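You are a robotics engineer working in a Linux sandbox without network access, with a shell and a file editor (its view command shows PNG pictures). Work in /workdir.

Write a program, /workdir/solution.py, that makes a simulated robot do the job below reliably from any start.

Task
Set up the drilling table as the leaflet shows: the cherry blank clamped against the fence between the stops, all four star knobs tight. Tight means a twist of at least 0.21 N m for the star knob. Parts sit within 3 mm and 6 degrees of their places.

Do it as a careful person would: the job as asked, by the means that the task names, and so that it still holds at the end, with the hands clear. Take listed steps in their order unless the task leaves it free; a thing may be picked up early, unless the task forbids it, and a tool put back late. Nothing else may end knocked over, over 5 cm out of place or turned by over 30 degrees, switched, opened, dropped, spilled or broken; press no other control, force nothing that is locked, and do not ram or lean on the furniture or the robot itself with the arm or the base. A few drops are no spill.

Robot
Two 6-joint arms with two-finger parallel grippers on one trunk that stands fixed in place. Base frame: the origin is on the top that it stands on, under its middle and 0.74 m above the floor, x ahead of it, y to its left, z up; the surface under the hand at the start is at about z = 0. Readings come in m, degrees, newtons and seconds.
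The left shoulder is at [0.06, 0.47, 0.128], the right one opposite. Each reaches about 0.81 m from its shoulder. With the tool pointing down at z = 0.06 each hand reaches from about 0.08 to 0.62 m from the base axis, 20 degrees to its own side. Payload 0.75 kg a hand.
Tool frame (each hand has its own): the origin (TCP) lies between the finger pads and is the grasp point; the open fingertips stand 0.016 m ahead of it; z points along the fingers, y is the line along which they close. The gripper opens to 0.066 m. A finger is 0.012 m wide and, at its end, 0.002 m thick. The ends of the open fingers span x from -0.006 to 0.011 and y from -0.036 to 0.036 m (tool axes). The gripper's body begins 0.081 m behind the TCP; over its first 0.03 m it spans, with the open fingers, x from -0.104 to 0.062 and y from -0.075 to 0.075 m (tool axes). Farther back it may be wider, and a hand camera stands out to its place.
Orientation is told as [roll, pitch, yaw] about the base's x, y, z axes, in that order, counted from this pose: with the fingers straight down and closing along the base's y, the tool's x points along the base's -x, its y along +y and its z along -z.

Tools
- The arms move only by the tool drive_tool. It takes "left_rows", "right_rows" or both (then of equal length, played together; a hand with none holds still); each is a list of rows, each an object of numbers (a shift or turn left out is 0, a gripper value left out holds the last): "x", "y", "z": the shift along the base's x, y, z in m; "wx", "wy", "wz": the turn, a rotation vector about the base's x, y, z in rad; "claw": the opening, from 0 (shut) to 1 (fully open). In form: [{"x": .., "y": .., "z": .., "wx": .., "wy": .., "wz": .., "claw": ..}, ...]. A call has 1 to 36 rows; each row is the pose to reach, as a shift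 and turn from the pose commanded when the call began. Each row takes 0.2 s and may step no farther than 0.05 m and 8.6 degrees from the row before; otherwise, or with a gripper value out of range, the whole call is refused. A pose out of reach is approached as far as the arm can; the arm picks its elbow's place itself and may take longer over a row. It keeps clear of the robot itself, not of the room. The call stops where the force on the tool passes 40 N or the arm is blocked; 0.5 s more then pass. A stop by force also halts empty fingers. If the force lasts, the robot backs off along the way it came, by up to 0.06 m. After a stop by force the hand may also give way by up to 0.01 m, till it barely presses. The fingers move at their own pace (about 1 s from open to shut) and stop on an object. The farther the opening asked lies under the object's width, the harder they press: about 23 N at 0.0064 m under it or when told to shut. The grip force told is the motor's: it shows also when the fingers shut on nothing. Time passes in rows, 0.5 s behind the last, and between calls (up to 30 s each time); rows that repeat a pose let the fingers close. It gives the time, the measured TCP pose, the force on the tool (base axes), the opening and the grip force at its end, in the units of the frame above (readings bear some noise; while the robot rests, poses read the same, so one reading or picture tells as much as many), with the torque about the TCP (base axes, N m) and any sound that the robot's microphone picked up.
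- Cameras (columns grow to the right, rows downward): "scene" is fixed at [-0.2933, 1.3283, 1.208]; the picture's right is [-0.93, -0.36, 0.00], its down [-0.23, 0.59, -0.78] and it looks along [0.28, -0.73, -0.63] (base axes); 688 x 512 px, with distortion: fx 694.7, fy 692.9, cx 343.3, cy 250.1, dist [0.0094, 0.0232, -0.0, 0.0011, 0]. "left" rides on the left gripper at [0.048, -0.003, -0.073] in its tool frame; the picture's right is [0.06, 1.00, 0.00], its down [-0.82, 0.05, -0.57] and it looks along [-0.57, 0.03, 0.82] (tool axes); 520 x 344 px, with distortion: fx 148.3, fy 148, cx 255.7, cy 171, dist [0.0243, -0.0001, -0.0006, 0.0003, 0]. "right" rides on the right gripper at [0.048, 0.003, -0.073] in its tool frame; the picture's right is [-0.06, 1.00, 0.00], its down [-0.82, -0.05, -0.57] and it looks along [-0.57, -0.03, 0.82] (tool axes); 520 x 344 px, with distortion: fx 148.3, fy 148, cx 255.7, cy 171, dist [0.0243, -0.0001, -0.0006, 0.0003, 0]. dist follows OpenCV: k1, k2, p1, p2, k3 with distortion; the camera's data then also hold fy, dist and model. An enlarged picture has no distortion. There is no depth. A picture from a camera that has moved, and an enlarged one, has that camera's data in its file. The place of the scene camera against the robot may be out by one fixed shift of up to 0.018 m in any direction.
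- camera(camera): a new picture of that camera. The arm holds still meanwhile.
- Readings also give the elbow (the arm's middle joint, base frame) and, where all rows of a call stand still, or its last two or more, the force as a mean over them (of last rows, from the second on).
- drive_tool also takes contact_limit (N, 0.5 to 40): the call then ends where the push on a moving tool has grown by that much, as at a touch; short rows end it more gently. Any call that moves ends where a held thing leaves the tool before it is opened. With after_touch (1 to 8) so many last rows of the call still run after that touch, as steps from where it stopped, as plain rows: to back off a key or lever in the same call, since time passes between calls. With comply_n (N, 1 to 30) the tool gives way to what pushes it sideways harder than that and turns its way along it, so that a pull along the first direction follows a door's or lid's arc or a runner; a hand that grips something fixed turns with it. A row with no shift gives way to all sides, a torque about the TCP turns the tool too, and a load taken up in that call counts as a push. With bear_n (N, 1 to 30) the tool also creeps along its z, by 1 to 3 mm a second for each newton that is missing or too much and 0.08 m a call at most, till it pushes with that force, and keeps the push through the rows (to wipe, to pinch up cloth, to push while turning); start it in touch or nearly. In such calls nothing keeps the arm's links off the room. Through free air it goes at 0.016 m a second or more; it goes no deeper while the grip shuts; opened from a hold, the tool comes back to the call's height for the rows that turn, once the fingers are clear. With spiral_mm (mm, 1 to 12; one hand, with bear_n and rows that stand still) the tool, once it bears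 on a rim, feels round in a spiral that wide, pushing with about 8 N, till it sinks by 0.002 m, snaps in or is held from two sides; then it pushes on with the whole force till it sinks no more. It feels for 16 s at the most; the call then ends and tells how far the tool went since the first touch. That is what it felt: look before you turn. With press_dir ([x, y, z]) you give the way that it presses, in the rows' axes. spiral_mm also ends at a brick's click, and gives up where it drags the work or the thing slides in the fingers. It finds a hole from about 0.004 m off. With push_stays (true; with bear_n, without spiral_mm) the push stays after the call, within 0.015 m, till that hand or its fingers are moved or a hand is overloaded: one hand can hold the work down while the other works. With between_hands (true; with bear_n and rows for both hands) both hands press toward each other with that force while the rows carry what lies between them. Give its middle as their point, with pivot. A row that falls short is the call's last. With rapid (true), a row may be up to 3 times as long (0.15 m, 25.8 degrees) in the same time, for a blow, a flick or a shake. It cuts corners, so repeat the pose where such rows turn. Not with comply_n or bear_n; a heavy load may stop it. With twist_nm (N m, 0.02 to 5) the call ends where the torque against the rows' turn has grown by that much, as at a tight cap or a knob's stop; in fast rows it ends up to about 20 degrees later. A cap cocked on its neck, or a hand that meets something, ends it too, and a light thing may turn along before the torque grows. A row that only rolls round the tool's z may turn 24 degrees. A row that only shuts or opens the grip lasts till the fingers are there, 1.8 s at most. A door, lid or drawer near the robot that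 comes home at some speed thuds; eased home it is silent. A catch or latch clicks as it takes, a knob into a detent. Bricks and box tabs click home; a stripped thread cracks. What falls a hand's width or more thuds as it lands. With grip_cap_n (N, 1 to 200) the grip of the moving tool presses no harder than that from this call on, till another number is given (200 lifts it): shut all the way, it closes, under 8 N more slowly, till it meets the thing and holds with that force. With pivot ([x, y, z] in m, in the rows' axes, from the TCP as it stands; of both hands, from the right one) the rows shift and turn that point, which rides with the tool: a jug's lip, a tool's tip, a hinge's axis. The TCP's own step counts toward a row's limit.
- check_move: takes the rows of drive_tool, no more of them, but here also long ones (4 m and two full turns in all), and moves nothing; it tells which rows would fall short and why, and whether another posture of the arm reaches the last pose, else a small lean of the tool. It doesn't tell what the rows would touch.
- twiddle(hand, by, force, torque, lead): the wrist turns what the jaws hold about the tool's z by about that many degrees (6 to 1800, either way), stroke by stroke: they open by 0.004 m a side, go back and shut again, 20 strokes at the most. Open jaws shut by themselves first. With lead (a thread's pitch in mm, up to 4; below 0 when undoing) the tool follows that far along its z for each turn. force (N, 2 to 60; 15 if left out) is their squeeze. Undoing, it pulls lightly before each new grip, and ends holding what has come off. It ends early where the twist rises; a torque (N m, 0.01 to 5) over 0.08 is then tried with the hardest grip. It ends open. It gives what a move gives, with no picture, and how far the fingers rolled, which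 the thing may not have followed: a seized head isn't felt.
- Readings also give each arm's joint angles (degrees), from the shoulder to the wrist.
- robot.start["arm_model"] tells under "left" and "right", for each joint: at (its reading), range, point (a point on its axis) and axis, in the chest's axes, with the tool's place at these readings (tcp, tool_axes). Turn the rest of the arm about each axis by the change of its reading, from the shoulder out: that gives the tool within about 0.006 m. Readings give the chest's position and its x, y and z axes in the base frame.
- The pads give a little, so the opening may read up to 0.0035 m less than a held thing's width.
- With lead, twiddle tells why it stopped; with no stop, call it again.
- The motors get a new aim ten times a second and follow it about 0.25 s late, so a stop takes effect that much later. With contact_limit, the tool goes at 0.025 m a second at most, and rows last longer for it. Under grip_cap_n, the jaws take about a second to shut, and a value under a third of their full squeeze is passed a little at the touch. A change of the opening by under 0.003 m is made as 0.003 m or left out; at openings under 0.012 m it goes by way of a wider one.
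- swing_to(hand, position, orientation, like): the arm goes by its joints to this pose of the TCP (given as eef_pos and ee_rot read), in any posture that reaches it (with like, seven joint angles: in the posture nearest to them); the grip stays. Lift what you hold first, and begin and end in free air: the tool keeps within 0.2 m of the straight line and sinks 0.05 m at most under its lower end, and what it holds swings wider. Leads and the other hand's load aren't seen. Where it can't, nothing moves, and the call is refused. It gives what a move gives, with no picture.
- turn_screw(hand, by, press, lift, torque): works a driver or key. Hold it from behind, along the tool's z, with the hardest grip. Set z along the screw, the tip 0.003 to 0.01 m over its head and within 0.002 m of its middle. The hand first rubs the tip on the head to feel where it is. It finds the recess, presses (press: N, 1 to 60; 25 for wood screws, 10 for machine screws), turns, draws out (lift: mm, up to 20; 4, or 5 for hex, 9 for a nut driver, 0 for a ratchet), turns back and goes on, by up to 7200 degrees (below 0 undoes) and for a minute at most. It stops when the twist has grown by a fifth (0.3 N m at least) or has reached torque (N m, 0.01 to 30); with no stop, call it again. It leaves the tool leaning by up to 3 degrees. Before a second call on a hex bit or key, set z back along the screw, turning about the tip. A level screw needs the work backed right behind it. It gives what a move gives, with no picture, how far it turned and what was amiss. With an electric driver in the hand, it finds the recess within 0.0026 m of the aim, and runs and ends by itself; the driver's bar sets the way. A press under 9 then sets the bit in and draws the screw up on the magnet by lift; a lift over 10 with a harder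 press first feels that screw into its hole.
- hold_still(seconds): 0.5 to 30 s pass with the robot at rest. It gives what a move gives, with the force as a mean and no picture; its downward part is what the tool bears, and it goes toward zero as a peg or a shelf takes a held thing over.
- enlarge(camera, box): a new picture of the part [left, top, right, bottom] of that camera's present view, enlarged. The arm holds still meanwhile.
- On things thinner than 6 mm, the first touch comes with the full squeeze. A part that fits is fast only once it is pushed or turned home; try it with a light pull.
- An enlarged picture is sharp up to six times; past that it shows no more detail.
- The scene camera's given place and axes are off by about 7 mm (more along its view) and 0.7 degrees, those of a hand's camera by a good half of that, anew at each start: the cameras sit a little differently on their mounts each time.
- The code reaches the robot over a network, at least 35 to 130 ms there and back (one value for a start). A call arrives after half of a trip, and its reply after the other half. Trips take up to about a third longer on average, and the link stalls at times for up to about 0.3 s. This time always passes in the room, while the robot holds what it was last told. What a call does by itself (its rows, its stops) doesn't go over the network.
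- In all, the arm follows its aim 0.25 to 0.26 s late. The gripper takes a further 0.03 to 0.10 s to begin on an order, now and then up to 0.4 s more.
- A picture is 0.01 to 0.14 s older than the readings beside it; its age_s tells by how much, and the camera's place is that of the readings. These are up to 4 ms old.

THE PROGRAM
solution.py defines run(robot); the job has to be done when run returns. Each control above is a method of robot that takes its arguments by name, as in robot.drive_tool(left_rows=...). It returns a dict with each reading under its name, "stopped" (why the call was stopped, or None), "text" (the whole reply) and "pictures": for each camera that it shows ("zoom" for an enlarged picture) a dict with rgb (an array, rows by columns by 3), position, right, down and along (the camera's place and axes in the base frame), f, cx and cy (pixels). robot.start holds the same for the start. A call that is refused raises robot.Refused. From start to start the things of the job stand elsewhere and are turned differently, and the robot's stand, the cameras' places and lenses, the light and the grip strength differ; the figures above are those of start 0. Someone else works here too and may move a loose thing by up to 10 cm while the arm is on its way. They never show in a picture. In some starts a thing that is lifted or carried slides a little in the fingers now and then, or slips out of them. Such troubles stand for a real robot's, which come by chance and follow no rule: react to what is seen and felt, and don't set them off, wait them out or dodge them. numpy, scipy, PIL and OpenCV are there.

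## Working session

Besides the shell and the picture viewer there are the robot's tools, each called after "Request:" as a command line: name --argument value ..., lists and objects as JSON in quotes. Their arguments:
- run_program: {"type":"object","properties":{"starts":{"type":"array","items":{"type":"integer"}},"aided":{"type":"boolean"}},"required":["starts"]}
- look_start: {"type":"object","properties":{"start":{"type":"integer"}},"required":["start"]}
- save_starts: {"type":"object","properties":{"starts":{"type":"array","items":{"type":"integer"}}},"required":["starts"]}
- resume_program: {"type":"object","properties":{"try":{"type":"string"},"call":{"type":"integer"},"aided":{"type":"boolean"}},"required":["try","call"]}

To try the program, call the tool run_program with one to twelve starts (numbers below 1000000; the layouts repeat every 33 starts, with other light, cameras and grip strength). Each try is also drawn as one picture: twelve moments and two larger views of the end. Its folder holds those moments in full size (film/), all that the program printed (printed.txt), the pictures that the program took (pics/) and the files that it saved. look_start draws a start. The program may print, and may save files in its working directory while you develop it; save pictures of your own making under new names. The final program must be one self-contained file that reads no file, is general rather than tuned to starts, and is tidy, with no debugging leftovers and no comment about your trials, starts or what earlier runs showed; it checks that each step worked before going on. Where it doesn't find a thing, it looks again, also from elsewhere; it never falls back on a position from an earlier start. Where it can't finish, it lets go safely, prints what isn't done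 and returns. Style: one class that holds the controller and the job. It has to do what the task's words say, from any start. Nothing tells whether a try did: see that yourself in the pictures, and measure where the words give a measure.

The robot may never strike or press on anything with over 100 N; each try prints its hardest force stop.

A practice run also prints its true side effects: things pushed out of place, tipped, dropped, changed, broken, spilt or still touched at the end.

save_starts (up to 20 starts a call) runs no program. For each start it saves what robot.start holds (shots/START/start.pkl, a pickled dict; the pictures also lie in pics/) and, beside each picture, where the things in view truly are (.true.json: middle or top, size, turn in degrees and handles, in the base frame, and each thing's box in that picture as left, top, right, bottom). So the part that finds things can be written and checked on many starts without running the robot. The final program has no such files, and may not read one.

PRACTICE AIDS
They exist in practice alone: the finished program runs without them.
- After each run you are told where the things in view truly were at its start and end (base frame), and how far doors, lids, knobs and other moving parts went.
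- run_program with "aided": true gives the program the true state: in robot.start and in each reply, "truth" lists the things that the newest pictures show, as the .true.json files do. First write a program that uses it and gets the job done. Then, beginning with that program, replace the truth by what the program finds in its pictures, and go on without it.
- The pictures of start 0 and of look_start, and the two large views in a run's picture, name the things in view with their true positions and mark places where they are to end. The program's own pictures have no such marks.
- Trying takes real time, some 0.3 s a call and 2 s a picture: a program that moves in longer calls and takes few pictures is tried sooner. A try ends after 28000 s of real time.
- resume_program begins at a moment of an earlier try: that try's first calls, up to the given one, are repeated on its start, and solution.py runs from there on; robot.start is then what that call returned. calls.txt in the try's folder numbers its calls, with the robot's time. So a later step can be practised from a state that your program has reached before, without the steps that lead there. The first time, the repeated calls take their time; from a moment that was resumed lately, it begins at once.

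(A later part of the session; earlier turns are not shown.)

```bash
cd /workdir; cat src/30_arm.py
```

```text
# ---------------------------------------------------------------- the arms

MOVING = [0, 1, 3, 4, 5, 6]     # the third of the seven listed joints is fixed
HAND_LENGTH, LONGEST = 0.2, 0.599
FULL_OPENING = 0.066
KNOB_OPENING = 0.05
PITCH, THREAD = 1.25 * MM, 7 * MM     # the studs' pitch, and how far a knob travels on its thread
TIGHT = 0.3                           # N m, with a margin over the 0.21 that is asked for
SAFE_HEIGHT = 0.112             # above the highest thing on the table
AWKWARD = 15                    # an effort from which on it pays to look for an easier way
POSTS = np.array([[0.0, 0.0], [0.06, 0.47], [0.06, -0.47]])     # the robot's mast and the pedestals of its arms
PAD = np.array([2.7, 0.0, 16.0]) * MM     # the middle of the fingertips, in the tool's frame


def read_pose(readings, hand):
    pose = shift(*readings[hand + "_eef_pos"])
    pose[:3, :3] = Rotation.from_euler("xyz", readings[hand + "_ee_rot"], degrees=True).as_matrix()
    return pose @ DOWN


def camera_pose(picture):
    pose = shift(*picture["position"])
    pose[:3, :3] = Rotation.from_matrix(np.c_[picture["right"], picture["down"], picture["along"]]).as_matrix()
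    return pose


def make_arm(start, hand):
    """An arm's geometry and state.

    errors holds the offsets of its joints, of its camera and of its base, which calibration finds;
    command holds the joint angles that it was last told, as far as its moves have shown them.
    """
    model, chest = start["arm_model"][hand], np.array(start["chest position"])
    tool = shift(*(model["tcp"] + chest))
    tool[:3, :3] = Rotation.from_matrix(np.transpose(model["tool_axes"])).as_matrix()
    points, zero = np.array(model["point"])[MOVING] + chest, np.radians(model["at"])[MOVING]
    doubt = block_diag(doubt_of(1.5 * DEG / MM, (4, 3, 2)), doubt_of(0.5, 0.3), doubt_of((25, 25, 4), (0.5, 0.5, 4)))
    return Record(name=hand, side=np.sign(points[1, 1]), shoulder=points[1], points=points, zero=zero, tool=tool,
                  axes=unit(np.array(model["axis"])[MOVING]), limits=np.radians(model["range"])[MOVING],
                  mount=inverse(read_pose(start, hand)) @ camera_pose(start["pictures"][hand]),
                  errors=np.zeros(18), doubt=doubt, trim=np.zeros(6), balance=np.ones(3),
                  joints=zero, command=zero, moves=0, opening=FULL_OPENING, held=None, grip=None)


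def forward(arm, joints):
    """The tool's pose as it reads at these joint angles, and its rates of shift and turn with each."""
    pose, axes, points = np.eye(4), [], []
    for axis, point, angle in zip(arm.axes, arm.points, joints - arm.zero):
        axes.append(pose[:3, :3] @ axis)
        points.append(carry(pose, point))
        pose = pose @ turn(axis, angle, point)
    pose = pose @ arm.tool
    return pose, np.hstack([np.cross(axes, pose[:3, 3] - points), axes]).T


def backward(arm, pose, joints=None):
    """The joint angles at which the tool reads this pose, or None."""
    wrist = carry(pose, -HAND_LENGTH * Z) - arm.shoulder
    if joints is None:
        joints, now = arm.zero.copy(), arm.points[4] - arm.shoulder
        joints[0] += arm.axes[0, 2] * wrap(np.arctan2(wrist[1], wrist[0]) - np.arctan2(now[1], now[0]))
        joints[5] += np.sign(arm.axes[5, 2]) * heading(pose @ inverse(forward(arm, joints)[0]))
        joints[5] = wrap(joints[5])
    for _ in range(20):
        reached, rates = forward(arm, joints)
        miss = gap(reached, pose)
        if norm(miss) < 3e-5:
            return joints
        step = np.linalg.solve(rates.T @ rates + 1e-7 * np.eye(6), rates.T @ miss)
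        joints = joints + step / max(1.0, np.abs(step).max() / 0.5)
        joints[2] = max(joints[2], 13 * DEG)
    return None


def true_pose(arm, joints):
    """Where the tool truly is at these joint angles, as far as calibration knows."""
    return moved(from_vector(arm.errors[12:]) @ forward(arm, joints + arm.errors[:6])[0], arm.trim)


def joints_for(arm, pose, near=None):
    """The joint angles that truly put the tool at this pose, or None."""
    pose = inverse(from_vector(arm.errors[12:])) @ moved(pose, -arm.trim)
    if norm(carry(pose, -HAND_LENGTH * Z) - arm.shoulder) > LONGEST + 5 * MM:
        return None
    joints = backward(arm, pose, None if near is None else near + arm.errors[:6])
    return None if joints is None else joints - arm.errors[:6]


def error_rates(arm):
    """How the tool's pose, as its camera sees it, changes with the arm's errors (in the tool's axes)."""
    pose, rates = forward(arm, arm.joints + arm.errors[:6])
    lever = np.block([[np.eye(3), np.cross(np.eye(3), pose[:3, 3]).T], [np.zeros((3, 3)), np.eye(3)]])
    axes = block_diag(pose[:3, :3].T, pose[:3, :3].T)
    return np.hstack([axes @ rates, np.eye(6), axes @ lever])


def play(arm, joints):
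    """The middle and the half width of the slack within which friction holds each joint behind its command."""
    axis, outward = arm.axes[1], np.cross(arm.axes[1], Z)
    upper = turn(axis, joints[1] - arm.zero[1], arm.shoulder)
    elbow = carry(upper, arm.points[2])
    wrist = carry(upper @ turn(axis, joints[2] - arm.zero[2], arm.points[2]), arm.points[4])
    hand = forward(arm, np.r_[arm.zero[0], joints[1:]])[0][:3, 2] * HAND_LENGTH
    upper_arm, forearm, hand = np.array([elbow - arm.shoulder, wrist - elbow, hand]) @ outward
    load = (arm.held.model.mass if arm.held else 0) * np.array([0, upper_arm + forearm + hand, forearm + hand, 0, hand, 0])
    sag = np.array([0, 3.2 * upper_arm + 2.7 * forearm + 0.6 * hand, 1.45 * forearm + 0.6 * hand, 0, 1.3 * hand, 0])
    half = np.array([0.14, 0.35 + 1.67 * abs(upper_arm + forearm), 0.39, 0.10, 0.14, 0.16])
    return -(sag + 2.4 * load) * DEG, (half + np.abs(load) * (0, 1.7, 0.7, 0, 0.5, 0)) * DEG


def lead(arm, path):
    """The commands that take the joints through a list of angles, each ahead by what its friction holds back.

    They end in the middle of the slack, where the arm rests without creeping.
    """
    commands, anchor, ways = [], arm.joints, np.zeros(6)
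    for joints in path:
        middle, half = play(arm, joints)
        moving = np.abs(joints - anchor) > 0.04 * DEG
        ways, anchor = np.where(moving, np.sign(joints - anchor), ways), np.where(moving, joints, anchor)
        if not commands:
            commands.append(arm.joints + middle + 0.8 * ways * half)
        commands.append(joints + middle + ways * half)
    return commands + commands[-1:] * 4 + [path[-1] + middle]


def short_steps(arm, start, aim):
    """Joint angles that lead to the aim in steps that are each short enough for one row."""
    step = gap(forward(arm, start)[0], forward(arm, aim)[0])
    count = int(max(norm(step[:3]) / 0.035, norm(step[3:]) / (8 * DEG))) + 1
    stages = np.linspace(start, aim, count + 1)
    return [aim] if count == 1 else [joints for pair in zip(stages, stages[1:]) for joints in short_steps(arm, *pair)]


def rows_for(arm, commands, opening):
    """These joint angles as the rows of a move."""
    start = forward(arm, arm.command)[0]
    claw = {} if opening is None else {"claw": float(np.clip(opening / FULL_OPENING, 0, 1))}
    steps = [gap(start, forward(arm, command)[0]).tolist() for command in commands]
    return {arm.name + "_rows": [dict(zip(("x", "y", "z", "wx", "wy", "wz"), step), **claw) for step in steps]}


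def path_through(arm, poses, joints):
    """The joint angles for poses that lie close together, beginning near these; None if one is out of reach."""
    path = []
    for pose in poses:
        joints = joints_for(arm, pose, joints)
        if joints is None:
            return None
        path.append(joints)
    return path


def stretch(arm, pose):
    """How far the wrist lies from the shoulder at this pose of the tool."""
    return norm(carry(inverse(from_vector(arm.errors[12:])) @ pose, -HAND_LENGTH * Z) - arm.shoulder)


def hand_points(opening, grip=None, model=None):
    """Points all over the gripper, and over what it holds, in the tool's frame."""
    points = [(x, y, z) for x in np.linspace(-104, 62, 7) for y in np.linspace(-75, 75, 6) for z in (-81, -130)]
    for up in (0, 5, 11, 18, 26, 36, 46, 58, 75):
        for x in np.linspace(-2.2 - 0.355 * up, 7.7 + 0.2 * up, 3 + up // 15):
            for y in (0.1 * up, 2.1 + 0.44 * up):
                points += [(x, side * (opening / MM / 2 + y), 16.1 - up) for side in (-1, 1)]
    points = np.array(points) * MM
    return np.vstack([points, carry(grip, model.points[::12])]) if model else points


def aloft(arm, pose, points, retreat=0.0):
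    """The pose, raised till these points clear all low things, and drawn back into the arm's reach."""
    pose = raised(pose, max(SAFE_HEIGHT - carry(pose, points)[:, 2].min(), 0))
    outward = (carry(pose, -HAND_LENGTH * Z) - arm.shoulder) * (1, 1, 0)
    pose = shift(*-unit(outward) * np.clip(norm(outward) - 0.3, 0, retreat)) @ pose
    while stretch(arm, pose) > LONGEST - 6 * MM:
        pose = shift(*-unit(outward) * 2 * MM) @ pose
    return pose


def grips(model):
    """The ways to hold a part: the tool's pose in the part's frame, and the width between the fingers."""
    for lying in model.lyings:
        for yaw, width, x, tip, *extra in lying.grips:
            depth = (lying.top - tip) / 2 * MM
            opening = KNOB_OPENING if model is KNOB else min((width + 14) * MM, FULL_OPENING)
            for tilt in np.arange(-48, 49, 6) * DEG:
                tool = tool_pose((x * MM, 0, tip * MM + depth), yaw * DEG, tilt) @ shift(*(depth * Z - PAD))
                yield Record(tool=inverse(lying.pose) @ tool, width=width * MM, opening=opening, cost=sum(extra))


def headroom(part, tool):
    """How far the tool has to draw back from this pose to be well clear of the part."""
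    return carry(part.pose, part.model.points)[:, 2].max() - carry(tool, PAD)[2] + 22 * MM


def alike(model, pose):
    """The poses in which a part looks just the same."""
    return [pose @ turn(Z, 2 * np.pi * step / model.symmetry) for step in range(model.symmetry)]


def withdrawn(pose, distance):
    """The tool moved up by this much along the faces that it grips; beside one of the robot's posts, along its fingers."""
    if np.linalg.norm(POSTS - pose[:2, 3], axis=1).min() < 0.16:
        return pose @ shift(z=distance / min(pose[2, 2], -0.5))
    return shift(*unit(Z - pose[2, 1] * pose[:3, 1]) * distance) @ pose


def effort(arm, pose, rise, points, others):
    """How awkward it is to have the tool at this pose, and so much above it; infinite where it cannot be."""
    slant = np.pi - lean(pose)
    far = max(stretch(arm, pose), stretch(arm, withdrawn(pose, rise))) if slant < 58.5 * DEG else np.inf
    if far > LONGEST - 6 * MM:
        return np.inf
    links = np.linspace(arm.shoulder, carry(pose, -HAND_LENGTH * Z), 20)
    points, beside_mast = carry(pose, points), np.linalg.norm(links[:, :2], axis=1).min()
    room = min(clearance(points, others), points[:, 2].min() + 2 * MM, (beside_mast - 0.07) / 6)
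    joints = joints_for(arm, pose) if room > -3 * MM else None
    if joints is None:
        return np.inf
    spare = np.min([joints - arm.limits[:, 0], arm.limits[:, 1] - joints])
    if spare < 4 * DEG:
        return np.inf
    strains = np.array([(far - 0.54) / 0.018, (6 * MM - room) / (2.5 * MM), (22 * DEG - joints[4]) / (5 * DEG)])
    return slant / (10 * DEG) + abs(joints[5]) / (120 * DEG) + max(1 - spare / (20 * DEG), 0) + np.sum(strains.clip(0) ** 2)
```

```bash
cd /workdir; cat src/40_job.py
```

```text
# ---------------------------------------------------------------- the job

class Unfinished(Exception):
    """A step of the leaflet could not be done."""


def make_seat(model, pose, entry=0.0):
    """Where a part belongs, and how many millimetres above that its fit begins."""
    return Record(model=model, poses=alike(model, pose), entry=entry * MM)


def nearest(poses, pose):
    """The one of these poses that is turned most like the other."""
    return min(poses, key=lambda each: norm(gap(each, pose)[3:]))


def sits(part, seat):
    miss = gap(nearest(seat.poses, part.pose), part.pose)
    return norm(miss[:2]) < 2.8 * MM and abs(miss[2]) < 3.5 * MM and norm(miss[3:]) < (11 if part.model is KNOB else 5) * DEG


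class DrillingTableJob:
    """Drives both arms, keeps track of the parts and works through the leaflet."""

    def __init__(self, robot):
        self.robot = robot
        self.readings = robot.start
        self.arms = [make_arm(robot.start, hand) for hand in ("left", "right")]
        self.table = None
        self.leaflet, self.parts, self.landmarks = [], [], []
        self.busy = self.arms[1]
        for arm in self.arms:
            self.update(arm)
            arm.command = arm.joints + play(arm, arm.joints)[0]

    # ------------------------------------------------------------ moving

    def update(self, arm):
        rough = np.radians(self.readings[arm.name + "_joint angles"])[MOVING]
        exact = backward(arm, read_pose(self.readings, arm.name), rough)
        arm.joints = rough if exact is None else exact
        arm.opening = self.readings[arm.name + "_grip_width"]

    def pose(self, arm):
        return true_pose(arm, arm.joints)

    def send(self, arm, aims, opening=None, **options):
        """Commands these joint angles, each in as few rows as may be; tells whether they all ran."""
        commands = [arm.command]
        for aim in aims:
            commands += short_steps(arm, commands[-1], aim)
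        for first in range(1, len(commands), 36):
            chunk = commands[first:first + 36]
            self.readings = self.robot.drive_tool(**rows_for(arm, chunk, opening), **options)
            arm.command = chunk[-1]
            for each in self.arms:
                self.update(each)
            if self.readings["stopped"] or any("out of reach" in key for key in self.readings):
                middle, half = play(arm, arm.joints)
                arm.command, arm.moves = arm.joints + np.clip(0, middle - half, middle + half), 0
                return False
        return True

    def allows(self, arm, path, opening):
        """Asks the robot whether the arm could follow this path without meeting the robot's own body."""
        commands = lead(arm, path)
        del commands[-5:-1]
        while len(commands) > 36:
            del commands[:len(commands) - 16:2]
        return not any("fall short" in key for key in self.robot.check_move(**rows_for(arm, commands, opening)))

    def drive(self, arm, path, touching=False, **options):
        """Leads the joints through a list of angles; tells whether nothing stopped them."""
        commands = lead(arm, path)
        if "twist_nm" in options:     # a stop by torque takes its axis from the first row, which has to be a plain turn
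            commands[0] = arm.command + (path[0] - arm.joints) / 2
        if not self.send(arm, commands, **options):
            return False
        if not touching:
            arm.moves += 1
            arm.command = arm.command + max(1 / arm.moves, 0.35) * (arm.joints - path[-1])
        return True

    def follow(self, arm, poses, **options):
        """Moves the tool through poses that lie close together."""
        path = path_through(arm, poses, arm.joints)
        return path is not None and self.drive(arm, path, **options)

    def straight(self, arm, goal, stride=0.012, **options):
        return self.follow(arm, line(self.pose(arm), goal, stride), **options)

    def settle(self, arm, goal, tolerance, **options):
        """Moves straight to the goal, and again while the tool ends beside it."""
        for _ in range(4):
            if not self.straight(arm, goal, **options) or norm(gap(self.pose(arm), goal)[:3] * (1, 1, 0.3)) < tolerance:
                return

    def route(self, arm, goal):
        """Joint angles that lead up, across above all low things, and down to the goal.

        Where the leaflet or the robot's stand is in the way, the hand crosses nearer to its shoulder or farther ahead.
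        """
        start, points = self.pose(arm), hand_points(arm.opening, arm.grip, arm.held and arm.held.model)
        up, down, tall = aloft(arm, start, points), aloft(arm, goal, points), [(STAND, np.eye(4))] + self.leaflet
        for retreat, ahead in [(0.0, 0.0)] + [way * step for step in np.arange(0.04, 0.25, 0.04) for way in np.eye(2)]:
            ends = [joints_for(arm, aloft(arm, shift(ahead) @ pose, points, retreat)) for pose in (up, down)]
            if ends[0] is None or ends[1] is None:
                continue
            first, last = (true_pose(arm, joints) for joints in ends)
            count = int(max(norm(gap(first, last)[:3]) / 0.025, np.abs(ends[1] - ends[0]).max() / (5 * DEG))) + 2
            across = [aloft(arm, true_pose(arm, joints), points) for joints in np.linspace(*ends, count)]
            path = path_through(arm, line(start, up, 0.025) + line(up, first, 0.025)[:-1] + across[:-1]
                                + line(last, down, 0.025) + line(down, goal, 0.025), arm.joints)
            if path:
                room = [clearance(carry(true_pose(arm, joints), points), tall) for joints in [arm.joints] + path]
                if min(room) > min(20 * MM, room[0] - 3 * MM, room[-1] - 3 * MM):
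                    return path
        return None

    def call_on(self, arm):
        """Gets the other arm out of this one's way."""
        if self.busy not in (None, arm):
            self.park(self.busy)
        arm.trim = np.zeros(6)

    def travel(self, arm, goal, **options):
        """Goes to a pose through free air."""
        self.call_on(arm)
        self.busy, path = arm, self.route(arm, goal)
        return path is not None and self.drive(arm, path, **options)

    def park(self, arm):
        self.travel(arm, tool_pose((0.27, 0.44 * arm.side, 0.24), 0.0))
        self.busy = None

    def claw(self, arm, opening):
        """Eases whatever push the hand has, and then moves the fingers."""
        middle, half = play(arm, arm.joints)
        if np.any(np.abs(arm.command - arm.joints - middle) > 0.5 * half + 0.2 * DEG):
            self.send(arm, [arm.joints + middle])
        self.send(arm, [arm.command], opening)

    # ------------------------------------------------------------ looking

    def eye(self, arm):
        return self.pose(arm) @ from_vector(arm.errors[6:12]) @ arm.mount

    def picture(self, arm):
        view = make_view(self.robot.camera(camera=arm.name)["pictures"][arm.name], self.eye(arm), arm.balance)
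        view.masks = self.masks(arm)
        return view

    def close_up(self, arm, view, points):
        """An enlarged view of these points."""
        pixels = np.clip(project(view, points)[0], 0, view.size)
        half = view.size * np.clip(np.max(np.ptp(pixels, axis=0) / view.size) * 0.62, 0.18, 0.4)
        middle = np.clip((pixels.min(0) + pixels.max(0)) / 2, half, view.size - half)
        reply = self.robot.enlarge(camera=arm.name, box=[int(side) for side in np.r_[middle - half, middle + half]])
        close = make_view(reply["pictures"]["zoom"], view.pose, arm.balance)
        close.masks = view.masks
        return close

    def masks(self, arm):
        return [(finger_model(arm.opening, 1.5), self.pose(arm)), (STAND, np.eye(4))]

    def things(self, *without):
        """All that is known to stand on the bench or to be held."""
        for arm in self.arms:
            if arm.held:
                arm.held.pose = self.pose(arm) @ arm.grip
        bodies = [(part.model, part.pose) for part in self.parts if part not in without]
        return bodies + self.leaflet + ([] if TABLE in without else [(TABLE, self.table)])

    # ------------------------------------------------------------ calibrating

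    def find_fingers(self, arm):
        """Learns where the camera sits from where it sees the fingers."""
        tool, fingers = self.pose(arm), [(finger_model(arm.opening), self.pose(arm))]
        wide = self.picture(arm)
        wide.masks = []
        views = [wide, self.close_up(arm, wide, carry(tool, fingers[0][0].points))]
        fit = max((refine(views, fingers, tool, doubt_of(4.5, 0.3), start=start) for spread in (4, 8)
                   for start in search(wide, fingers, tool, doubt_of(spread, 0.3), keep=5)), key=lambda each: each.share)
        if fit.share > 0.8:
            arm.mount = inverse(tool) @ inverse(fit.move) @ tool @ arm.mount
        return fit.share > 0.8

    def whiten(self, arm, view):
        """Learns the camera's colour cast from the grey bench."""
        hide(view, view.masks)
        colours, shown = seen_from_above(view, GROUND)
        colours = colours[shown > 0]
        tints = tint(colours)
        counts, reds, greens = np.histogram2d(*tints.T, bins=41, range=[(-0.3, 0.3)] * 2,
                                              weights=colours.mean(1) < np.percentile(colours.mean(1), 70))
        red, green = np.unravel_index(cv2.GaussianBlur(counts, (0, 0), 1.5).argmax(), counts.shape)
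        bench = np.median(colours[np.linalg.norm(tints - (reds[red], greens[green]), axis=1) < 0.05], 0)
        arm.balance = arm.balance * bench.mean() / bench

    def learn(self, arm, fit):
        """Corrects the arm's errors by a fit of the table, and trims away what they leave unexplained."""
        before = true_pose(arm, arm.joints) @ from_vector(arm.errors[6:12])
        seen = inverse(fit.move) @ before
        arm.trim = np.zeros(6)
        noise = fit.doubt + doubt_of(0.5, 0.12)
        start = arm.errors
        for _ in range(3):
            rates = error_rates(arm)
            miss = to_vector(inverse(self.pose(arm) @ from_vector(arm.errors[6:12])) @ seen) + rates @ (arm.errors - start)
            gain = arm.doubt @ rates.T @ np.linalg.inv(rates @ arm.doubt @ rates.T + noise)
            arm.errors = start + gain @ miss
        arm.doubt = arm.doubt - gain @ rates @ arm.doubt
        arm.doubt = (arm.doubt + arm.doubt.T) / 2
        arm.trim = gap(self.pose(arm), seen @ inverse(from_vector(arm.errors[6:12])))

    def sight_table(self, arm, views):
        """Places the hand and its views by the edges of the table and of what is fast on it; tells whether that worked."""
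        arm.doubt[12:, 12:] += doubt_of((0.3, 0.3, 0), (0, 0, 0.03))     # the table may slide a little
        bodies = [(TABLE, self.table)] + [(part.model, part.pose) for part in self.landmarks]
        rates, others = error_rates(arm), self.things(TABLE, *self.landmarks)
        for doubt in (doubt_of(1.2, 0.3), doubt_of(6, 1.5)):
            fit = match(views, bodies, self.pose(arm), 4 * rates @ arm.doubt @ rates.T + doubt, others)
            if fit.share > 0.6 and fit.count >= 60:
                break
        else:
            return False
        self.learn(arm, fit)
        for view in views:
            view.pose, view.masks = self.eye(arm), self.masks(arm)
        return True

    def find_table(self, arm):
        """The arm's first sight of the table, which may be anywhere ahead of the robot."""
        for x, y in ((0.33, 0.06), (0.25, 0.02), (0.38, 0.16), (0.25, 0.2), (0.3, -0.03)):
            pose = tool_pose((x, y * arm.side, 0.23), 0.0, 10 * DEG)
            if not (self.travel(arm, pose, opening=FULL_OPENING) and self.find_fingers(arm)):
                continue
            self.whiten(arm, self.picture(arm))
            view = self.picture(arm)
            hide(view, view.masks)
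            places = [place for z in np.arange(-45, 46, 15) for place in spot([view], TABLE, TABLE.lyings[0], GROUND + z * MM * Z, [], 2)]
            fits = [(match([view], [(TABLE, pose)], raised(pose, TOP * MM), doubt_of(10, (4, 4, 3)), enough=1.0), pose)
                    for _, spotted in sorted(places, key=lambda pair: -pair[0])[:4] for pose in ways_to_lie(TABLE, spotted)]
            fit, pose = max(fits, key=lambda pair: pair[0].share, default=(None, None))
            if fit and fit.share > 0.78:
                if self.table is None:
                    self.table = flat(*pose[:2, 3], heading(pose))
                self.learn(arm, Record(move=fit.move @ pose @ inverse(self.table), doubt=doubt_of(1, 0.3)))
                return True
        return False

    def calibrate(self, arm):
        """Looks at the table from all round, so that the arm's errors can be told apart."""
        outward = self.table[:2, 3] - arm.shoulder[:2]
        bearing = np.arctan2(outward[1], outward[0])
        views = []
        for back, aside, height, yaw, tilt, roll in ((0.14, 0.0, 0.17, 0, 0, 0), (0.11, 0.07, 0.16, -70, 0, 10),
                                                     (0.12, 0.02, 0.15, -130, -12, 0), (0.20, 0.0, 0.14, 0, 28, -12),
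                                                     (0.11, -0.07, 0.16, 70, 0, -10), (0.12, -0.02, 0.15, 130, -12, 0),
                                                     (0.08, 0.0, 0.14, 0, 15, 12)):
            place = carry(flat(*arm.shoulder[:2], bearing), (min(norm(outward) - back, 0.5), aside, height))
            if self.travel(arm, tool_pose(place, bearing + yaw * DEG, tilt * DEG) @ turn(X, roll * DEG)):
                view = self.picture(arm)
                if self.sight_table(arm, [view]):
                    views.append(view)
        if views and not self.leaflet:
            self.find_leaflet(views)
        if arm is self.arms[0]:
            drift = flat(*arm.errors[12:14], arm.errors[17])
            self.table = inverse(drift) @ self.table
            self.leaflet = [(model, inverse(drift) @ pose) for model, pose in self.leaflet]
            arm.errors[12:] = to_vector(inverse(drift) @ from_vector(arm.errors[12:]))
        return len(views) >= 3

    # ------------------------------------------------------------ finding the parts

    def find_leaflet(self, views):
        """The leaflet's easel stands somewhere behind the table, where the hands have to keep clear of it."""
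        views = sorted(views, key=lambda view: -view.pose[0, 2])[:4]
        fits = []
        for y in np.arange(-0.16, 0.17, 0.08):
            pose = self.table @ shift(0.17, y)
            fits.append(match(views, [(LEAFLET, pose)], pose, doubt_of((30, 35, 1), (0.3, 0.3, 8)), self.things(), 1.0))
            fits[-1].pose = fits[-1].move @ pose
        fit = max(fits, key=lambda each: each.share * min(each.count, 150))
        if fit.share > 0.6:
            self.leaflet = [(LEAFLET, fit.pose)]

    def survey_views(self, arm):
        """Pictures of the arm's side of the bench, from above."""
        views = []
        for bearing, reach, tilt in ((5, 0.27, -28), (60, 0.27, -28), (110, 0.27, -28), (78, 0.40, -15), (40, 0.40, -15),
                                     (5, 0.40, -15), (15, 0.51, 0), (48, 0.51, 0), (76, 0.51, 0)):
            bearing *= -arm.side * DEG
            for nearer in (0.0, 0.05, 0.1):
                place = carry(flat(*arm.shoulder[:2], bearing), (reach - nearer, 0, 0.2))
                pose = tool_pose(place, bearing, tilt * DEG + nearer * 3)
                if clearance(carry(pose, hand_points(FULL_OPENING)), self.leaflet) > 25 * MM:
                    if self.travel(arm, pose, opening=FULL_OPENING):
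                        views.append(self.picture(arm))
                    break
        return views

    def ground(self):
        """The places of the bench and of the table's top."""
        ground = GROUND.copy()
        ground[np.all(np.abs(carry(inverse(self.table), GROUND)[..., :2]) < TABLE.corners.max(0)[:2], -1), 2] = TOP * MM
        return ground

    def sightings(self, views, model, lyings, keep, former):
        """The poses in which the views seem to show parts of this kind, the likeliest first."""
        others, found = self.things(), []
        places = [place for lying in lyings for place in spot(views, model, lying, self.ground(), others + [(STAND, np.eye(4))], keep)]
        for score, pose in places + [(0.2, part.pose) for part in former if part.model is model]:
            fits = [identify([view], model, pose, doubt_of((4, 4, 2), (1, 1, 5)), others) for view in best_views(views, model, pose)[:2]]
            fit = max(fits, key=lambda each: each.share * (each.count > 12))
            if fit.share > (0.6 if len(lyings) == 1 else 0.3):
                found.append((fit.share + score / 2, fit.pose))
        return [pose for _, pose in sorted(found, key=lambda pair: -pair[0])]

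    def take_stock(self, views, upset):
        """Finds anew all parts that are not fitted yet. Those of the kind that may have fallen over get a close look."""
        former = [part for part in self.parts if not part.fitted]
        self.parts = [part for part in self.parts if part.fitted]
        for view in views:
            hide(view, view.masks + self.things())
        for model, number in sorted(KIT, key=lambda pair: pair[0] is upset):
            missing, tried = number - sum(part.model is model for part in self.parts), []
            lyings = model.lyings if model is upset else model.lyings[:1]
            for pose in self.sightings(views, model, lyings, missing + 4, former) if missing else []:
                known = [(part.model, part.pose) for part in self.parts if part.model is model or not part.fitted]
                part, place = Record(model=model, pose=pose, fitted=model is RACK), carry(pose, model.middle)[:2]
                fresh = stands_free(model, pose, known) and all(norm(place - other) > 20 * MM for other in tried)
                if missing and fresh and len(tried) < 8:
                    tried.append(place)
                    if model is not upset or self.look_over(part, self.recognise):
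                        self.parts.append(part)
                        missing -= 1
                        for view in views:
                            hide(view, [(model, part.pose)])

    def survey(self, upset=None):
        arms = sorted(self.arms, key=lambda arm: arm is not self.busy)
        self.take_stock([view for arm in arms for view in self.survey_views(arm)], upset)
```

```bash
cd /workdir; cat src/50_pick.py
```

```text
    # ------------------------------------------------------------ choosing grips

    def options(self, model, poses, rise, *without):
        """The arms and grips that can hold a part at any of these poses, each with its effort."""
        others, found = self.things(*without) + [(STAND, np.eye(4))], []
        for number, grip in enumerate(grips(model)):
            points = hand_points(grip.opening)
            found += [Record(cost=effort(arm, pose @ grip.tool, rise, points, others), key=(arm.name, number), arm=arm,
                             grip=grip, tool=pose @ grip.tool) for arm in self.arms for pose in poses]
        return sorted((option for option in found if option.cost < np.inf), key=lambda option: option.cost)

    def efforts(self, model, poses, rise, *without):
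        """For each arm and grip, the least effort with which it holds a part at one of these poses."""
        return {option.key: option.cost for option in self.options(model, poses, rise, *without)[::-1]}

    def resting_places(self, model, lying, *fallen):
        """Free places where a part can wait for a new grip: within the reach of both arms, or where it has fallen."""
        spots = [self.table @ shift(x * MM, y * MM, z * MM) for x, y, z in ((-65, 0, TOP), (-165, 0, 0), (-165, 90, 0), (-165, -90, 0))]
        spots += [shift(*carry(part.pose, model.middle)[:2]) for part in fallen]
        yaws = range(0, 360 if toppled(lying.pose) else 360 // model.symmetry, 30)
        others = self.things(*fallen) + [(STAND, np.eye(4))]
        return [pose for pose in (spot @ turn(Z, yaw * DEG) @ lying.pose for spot in spots for yaw in yaws)
                if clearance(carry(raised(pose, 20 * MM), model.points), others) > 12 * MM
                and clearance(carry(raised(pose, 5 * MM), model.points), others) > 4 * MM]

    def halts(self, model, ends, *fallen):
        """Resting places, each with the effort from there to the seat for every grip that brings the part there.

        A fallen part may rest in any of its ways to lie, and goes on from each to a better one.
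        """
        found, ahead = [], ends
        for lying in model.lyings if fallen else model.lyings[:1]:
            for pose in self.resting_places(model, lying, *fallen):
                rests = self.efforts(model, alike(model, pose), 45 * MM, *fallen)
                onward = 6 + min((rests[key] + ahead[key] for key in rests if key in ahead), default=np.inf)
                found.append(Record(pose=pose, costs={key: cost + onward for key, cost in rests.items()}))
            ahead = {key: cost + AWKWARD for key, cost in ends.items()}
            for halt in found:
                ahead.update({key: cost for key, cost in halt.costs.items() if cost < ahead.get(key, np.inf)})
        return found

    def can_take(self, arm, tool, lift, opening):
        """Whether the arm gets to this pose from above, and back."""
        self.call_on(arm)
        above = withdrawn(tool, lift)
        path = self.route(arm, above)
        dip = path and path_through(arm, line(above, tool, 10 * MM) + line(tool, above, 10 * MM), path[-1])
        return bool(dip) and self.allows(arm, path + dip, opening)

    def plan(self, seat, parts, failed):
        """The easiest way to get one of these parts to the seat, if need be by way of a resting place.

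        failed lists the arms and grips that have let the job down; they count as harder.
        """
        model, upright = seat.model, [part for part in parts if not toppled(part.pose)]
        fallen = [] if upright else parts[:1]
        ends = {key: 1.5 * cost for key, cost in self.efforts(model, seat.poses, seat.entry + 6 * MM, *fallen).items()}
        takes = [(part, take) for part in upright + fallen for take in self.options(model, alike(model, part.pose), 45 * MM, part)]

        def plans():
            for part, take in takes:
                cost = take.cost + take.grip.cost + sum((take.key[0] == key[0]) + 2 * (take.key == key) for key in failed)
                yield Record(cost=cost + ends.get(take.key, np.inf) + AWKWARD * len(fallen), part=part, take=take, via=None)
                for halt in halts:
                    yield Record(cost=cost + halt.costs.get(take.key, np.inf), part=part, take=take, via=halt.pose)

        halts, refused = [], []
        for limit in (AWKWARD, 1000):
            for plan in sorted(plans(), key=lambda each: each.cost):
                take = plan.take
                if plan.cost < limit and take not in refused:
                    if self.can_take(take.arm, take.tool, headroom(plan.part, take.tool), take.grip.opening):
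                        return plan
                    refused.append(take)
            if takes and not halts:
                halts = self.halts(model, ends, *fallen)
        return None

    # ------------------------------------------------------------ picking up

    def views_of(self, arm, model, pose):
        """A wide and a close view of a part; where the table is near, it places the hand first."""
        wide = self.picture(arm)
        views = [wide, self.close_up(arm, wide, carry(pose, model.corners))]
        if np.all(np.abs(carry(inverse(self.table), pose[:3, 3])[:2]) < TABLE.corners.max(0)[:2]):
            self.sight_table(arm, views)
        return views

    def examine(self, arm, part, doubt=doubt_of((4, 4, 2), (1.5, 1.5, 4))):
        """Measures a part from close by; tells whether it is there."""
        fit = identify(self.views_of(arm, part.model, part.pose), part.model, part.pose, doubt, self.things(part))
        if fit.share > 0.45:
            part.pose = fit.pose
        return fit.share > 0.45

    def recognise(self, arm, part):
        """Finds from close by how a part lies that may have fallen over; tells whether it is there."""
        model, others, ground = part.model, self.things(part), self.ground()
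        views = self.views_of(arm, model, part.pose)
        hide(views[0], views[0].masks + others)
        middle, reach = carry(part.pose, model.middle), int(model.radius / CELL) + 24
        cell = ((middle - ground[0, 0]) / CELL).astype(int)
        ground = ground[max(cell[0] - reach, 0):cell[0] + reach, max(cell[1] - reach, 0):cell[1] + reach]
        poses = [pose for lying in model.lyings for _, pose in spot(views[:1], model, lying, ground, others, 2)
                 if norm((carry(pose, model.middle) - middle)[:2]) < 15 * MM + model.radius / 2]
        fits = [identify(views, model, pose, doubt_of((4, 4, spread), (spread, spread, 6)), others)
                for pose in [part.pose] + poses for spread in (2, 9)]
        fits = [fit for fit in fits if fit.share > 0.48 and fit.count >= 30]
        if fits:
            part.pose = likeliest(views[0], model, fits, others).pose
        return bool(fits)

    def look_over(self, part, look):
        """Looks at a part from above, if need be from several sides; tells whether that found it."""
        middle, points = carry(part.pose, part.model.middle), hand_points(FULL_OPENING)
        others, stations = self.things() + [(STAND, np.eye(4))], []
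        for arm in self.arms:
            bearing = np.arctan2(*(middle - arm.shoulder)[1::-1])
            for yaw in bearing + np.array([0, -60, 60]) * DEG:
                ways = []
                for back, tilt, height in product((0.03, 0.08), (5, 25, -20), (0.075, 0.1, 0.13)):
                    tool = tool_pose(carry(flat(*middle[:2], yaw, middle[2]), (-back, 0, height)), yaw, tilt * DEG)
                    if clearance(carry(tool, points), others) > 15 * MM:
                        ways.append((effort(arm, tool, 0, points, others) + 40 * (height + back) + 2 * (arm is not self.busy), arm, tool))
                stations += sorted(ways, key=lambda way: way[0])[:1]
        stations = sorted((way for way in stations if way[0] < np.inf), key=lambda way: way[0])
        return any(self.travel(arm, tool, opening=FULL_OPENING) and look(arm, part) for _, arm, tool in stations[:2])

    def find_again(self, part):
        """Looks for a part that may have slipped or tipped: first where it was, then all over the bench."""
        if not self.look_over(part, self.recognise):
            self.survey(part.model)

    def check_grip(self, arm):
        """Measures how the part lies in the fingers; tells whether it is still there."""
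        part = arm.held
        if abs(arm.opening - arm.width) > 7 * MM:
            return False
        views = self.views_of(arm, part.model, self.held_pose(arm))
        tool = self.pose(arm)
        fits = []
        for doubt in (doubt_of((3, 1, 3), (1.5, 6, 2)), doubt_of((7, 1, 7), (2, 16, 3))):
            if not fits or fits[0].share < 0.5:
                fits.append(match(views, [(part.model, tool @ arm.grip)], tool @ shift(*PAD - 6 * MM * Z), doubt,
                                  self.things(part), 0.65))
        fit = max(fits, key=lambda each: each.share - 0.1 * (each is not fits[0]))
        if fit.share > 0.35:
            arm.grip = inverse(tool) @ fit.move @ tool @ arm.grip
        return fit.share > 0.35

    def pick(self, plan):
        """Goes to the part, looks at it again and lifts it; tells whether the hand holds it."""
        part, arm, grip, lift = plan.part, plan.take.arm, plan.take.grip, headroom(plan.part, plan.take.tool)
        if not self.travel(arm, withdrawn(plan.take.tool, lift), opening=grip.opening):
            return False
        if not self.examine(arm, part):
            self.survey(part.model)
            return False
        tool = nearest([pose @ grip.tool for pose in alike(part.model, part.pose)], plan.take.tool)
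        change = gap(plan.take.tool, tool)
        if norm(change[:3]) > 12 * MM or norm(change[3:]) > 12 * DEG:
            return False
        self.settle(arm, withdrawn(tool, lift - 14 * MM), 1.5 * MM)
        self.straight(arm, tool, 6 * MM)
        if norm(gap(self.pose(arm), tool)[:3]) > 2.5 * MM:
            self.straight(arm, tool, touching=True)
        if norm(gap(self.pose(arm), tool)[:3]) < 6 * MM:
            self.claw(arm, 0.0)
            arm.held, arm.width, arm.grip, arm.source = part, grip.width, inverse(grip.tool), tool @ inverse(grip.tool)
            if abs(arm.opening - grip.width) < 7 * MM:
                self.straight(arm, withdrawn(tool, 35 * MM))
                if self.check_grip(arm):
                    return True
                if abs(arm.opening - grip.width) < 7 * MM:
                    self.straight(arm, tool)
            arm.held, part.pose = None, arm.source
            self.claw(arm, grip.opening)
        self.straight(arm, withdrawn(tool, lift))
        self.find_again(part)
        return False

    # ------------------------------------------------------------ putting down

    def held_pose(self, arm):
        return self.pose(arm) @ arm.grip

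    def approach(self, arm, seat):
        """Carries the held part to just above the seat, by sight; gives the pose that it is to sink to."""
        points, others = hand_points(arm.width + 10 * MM), self.things(arm.held)
        goal = min(seat.poses, key=lambda pose: effort(arm, pose @ inverse(arm.grip), seat.entry + 6 * MM, points, others))
        if not self.travel(arm, raised(goal, seat.entry + 9 * MM) @ inverse(arm.grip)):
            return None
        for _ in range(2):
            if not self.check_grip(arm):
                return None
            self.settle(arm, raised(goal, seat.entry + 4 * MM) @ inverse(arm.grip), 0.9 * MM)
        return goal

    def height(self, arm, goal):
        return gap(goal, self.held_pose(arm))[2]

    def lower(self, arm, goal, level):
        """Lowers the held part, in steps too short to press hard, to this height; tells whether it got there."""
        left, stalls = self.height(arm, goal), 0
        while left > level + 0.5 * MM and stalls < (1 if left < level + 2.5 * MM else 2):
            step = 4.5 * MM if level else np.clip(left - 10 * MM, 4.5 * MM, 10 * MM)
            aim = raised(goal, max(left - step, level - 3 * MM))
            if not self.straight(arm, aim @ inverse(arm.grip), step / 2, touching=True):
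                return False
            before, left = left, self.height(arm, goal)
            stalls = stalls + 1 if before - left < 1.2 * MM else 0
        return left < level + 2.5 * MM

    def feel(self, arm, goal, size):
        """Slides the held part round a spiral while it rests lightly, so that it drops into its fit."""
        centre, twist = raised(goal, self.height(arm, goal) - 2 * MM), min(size / arm.held.model.radius, 3 * DEG)
        poses = []
        for angle in np.linspace(0, 6 * np.pi, 29):
            swell = min(angle / (3 * np.pi), 1, 6 - angle / np.pi)
            poses.append(slid(centre, *swell * np.array([size * np.cos(angle), size * np.sin(angle), twist * np.sin(1.6 * angle)])))
        self.follow(arm, [pose @ inverse(arm.grip) for pose in poses], touching=True)

    def sink(self, arm, seat, goal):
        """Brings the held part through the mouth of its seat and home; tells whether it is seen to sit there."""
        for attempt in range(7):
            aim = slid(goal, *0.6 * MM * np.sqrt(attempt) * np.array([np.cos(2.4 * attempt), np.sin(2.4 * attempt)]))
            for level in [seat.entry - 5 * MM] * int(10 * MM < seat.entry < self.height(arm, goal) + 5 * MM) + [0]:
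                if not self.lower(arm, aim, level):
                    self.feel(arm, aim, (2.0 + 0.3 * attempt) * MM)
                    self.lower(arm, aim, level)
                if not self.check_grip(arm):
                    return False
                tilt = lean(inverse(goal) @ self.held_pose(arm))
                if self.height(arm, goal) > level + 3 * MM or tilt > 4 * DEG:
                    break
            else:
                return True
            clear = min(self.height(arm, goal) + 4 * MM + tilt * arm.held.model.radius, seat.entry + 6 * MM)
            self.straight(arm, raised(self.pose(arm), max(clear - self.height(arm, goal), 3 * MM)), touching=True)
            self.settle(arm, raised(aim, clear) @ inverse(arm.grip), 1.2 * MM, touching=clear < seat.entry + 3 * MM)
        return False

    def let_go(self, arm):
        """Opens the fingers and draws them off the part."""
        part, tool = arm.held, self.pose(arm)
        part.pose, arm.held = tool @ arm.grip, None
        self.claw(arm, max(arm.width, arm.opening) + (16 if part.model is KNOB else 9) * MM)
        self.straight(arm, withdrawn(tool, headroom(part, tool)))

    def put_back(self, arm):
        """Sets down by touch alone whatever the fingers still hold, where it came from."""
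        if arm.opening > 4 * MM and self.travel(arm, raised(arm.source, 30 * MM) @ inverse(arm.grip)):
            self.lower(arm, arm.source, 0)
        self.let_go(arm)

    def deliver(self, plan, seat):
        """Takes a part to the seat, or to the plan's resting place; tells whether all went as planned."""
        part, arm = plan.part, plan.take.arm
        if not self.pick(plan):
            return False
        seat = seat if plan.via is None else make_seat(part.model, plan.via)
        goal = self.approach(arm, seat)
        sunk = goal is not None and self.sink(arm, seat, goal)
        lost = arm.opening < 4 * MM
        if sunk:
            self.let_go(arm)
        else:
            self.put_back(arm)
        if lost:
            self.survey(part.model)
        elif toppled(part.pose) or not self.examine(arm, part):
            self.find_again(part)
        return sunk and (plan.via is not None or sits(part, seat))

    def install(self, seat):
        """Fits one of the loose parts into the seat; gives that part."""
        failed, searches = [], 0
        for _ in range(18):
            parts = [part for part in self.parts if part.model is seat.model and not part.fitted]
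            there = [part for part in parts if norm(gap(seat.poses[0], part.pose)[:2]) < 20 * MM]
            if there and sits(there[0], seat):
                there[0].fitted = True
                return there[0]
            plan = self.plan(seat, there or parts, failed)
            if plan is None:
                searches += 1
                if searches > 3:
                    break
                self.survey(seat.model)
            elif not self.deliver(plan, seat):
                failed.append(plan.take.key)
        raise Unfinished(f"the {seat.model.name} is not in its place")
```

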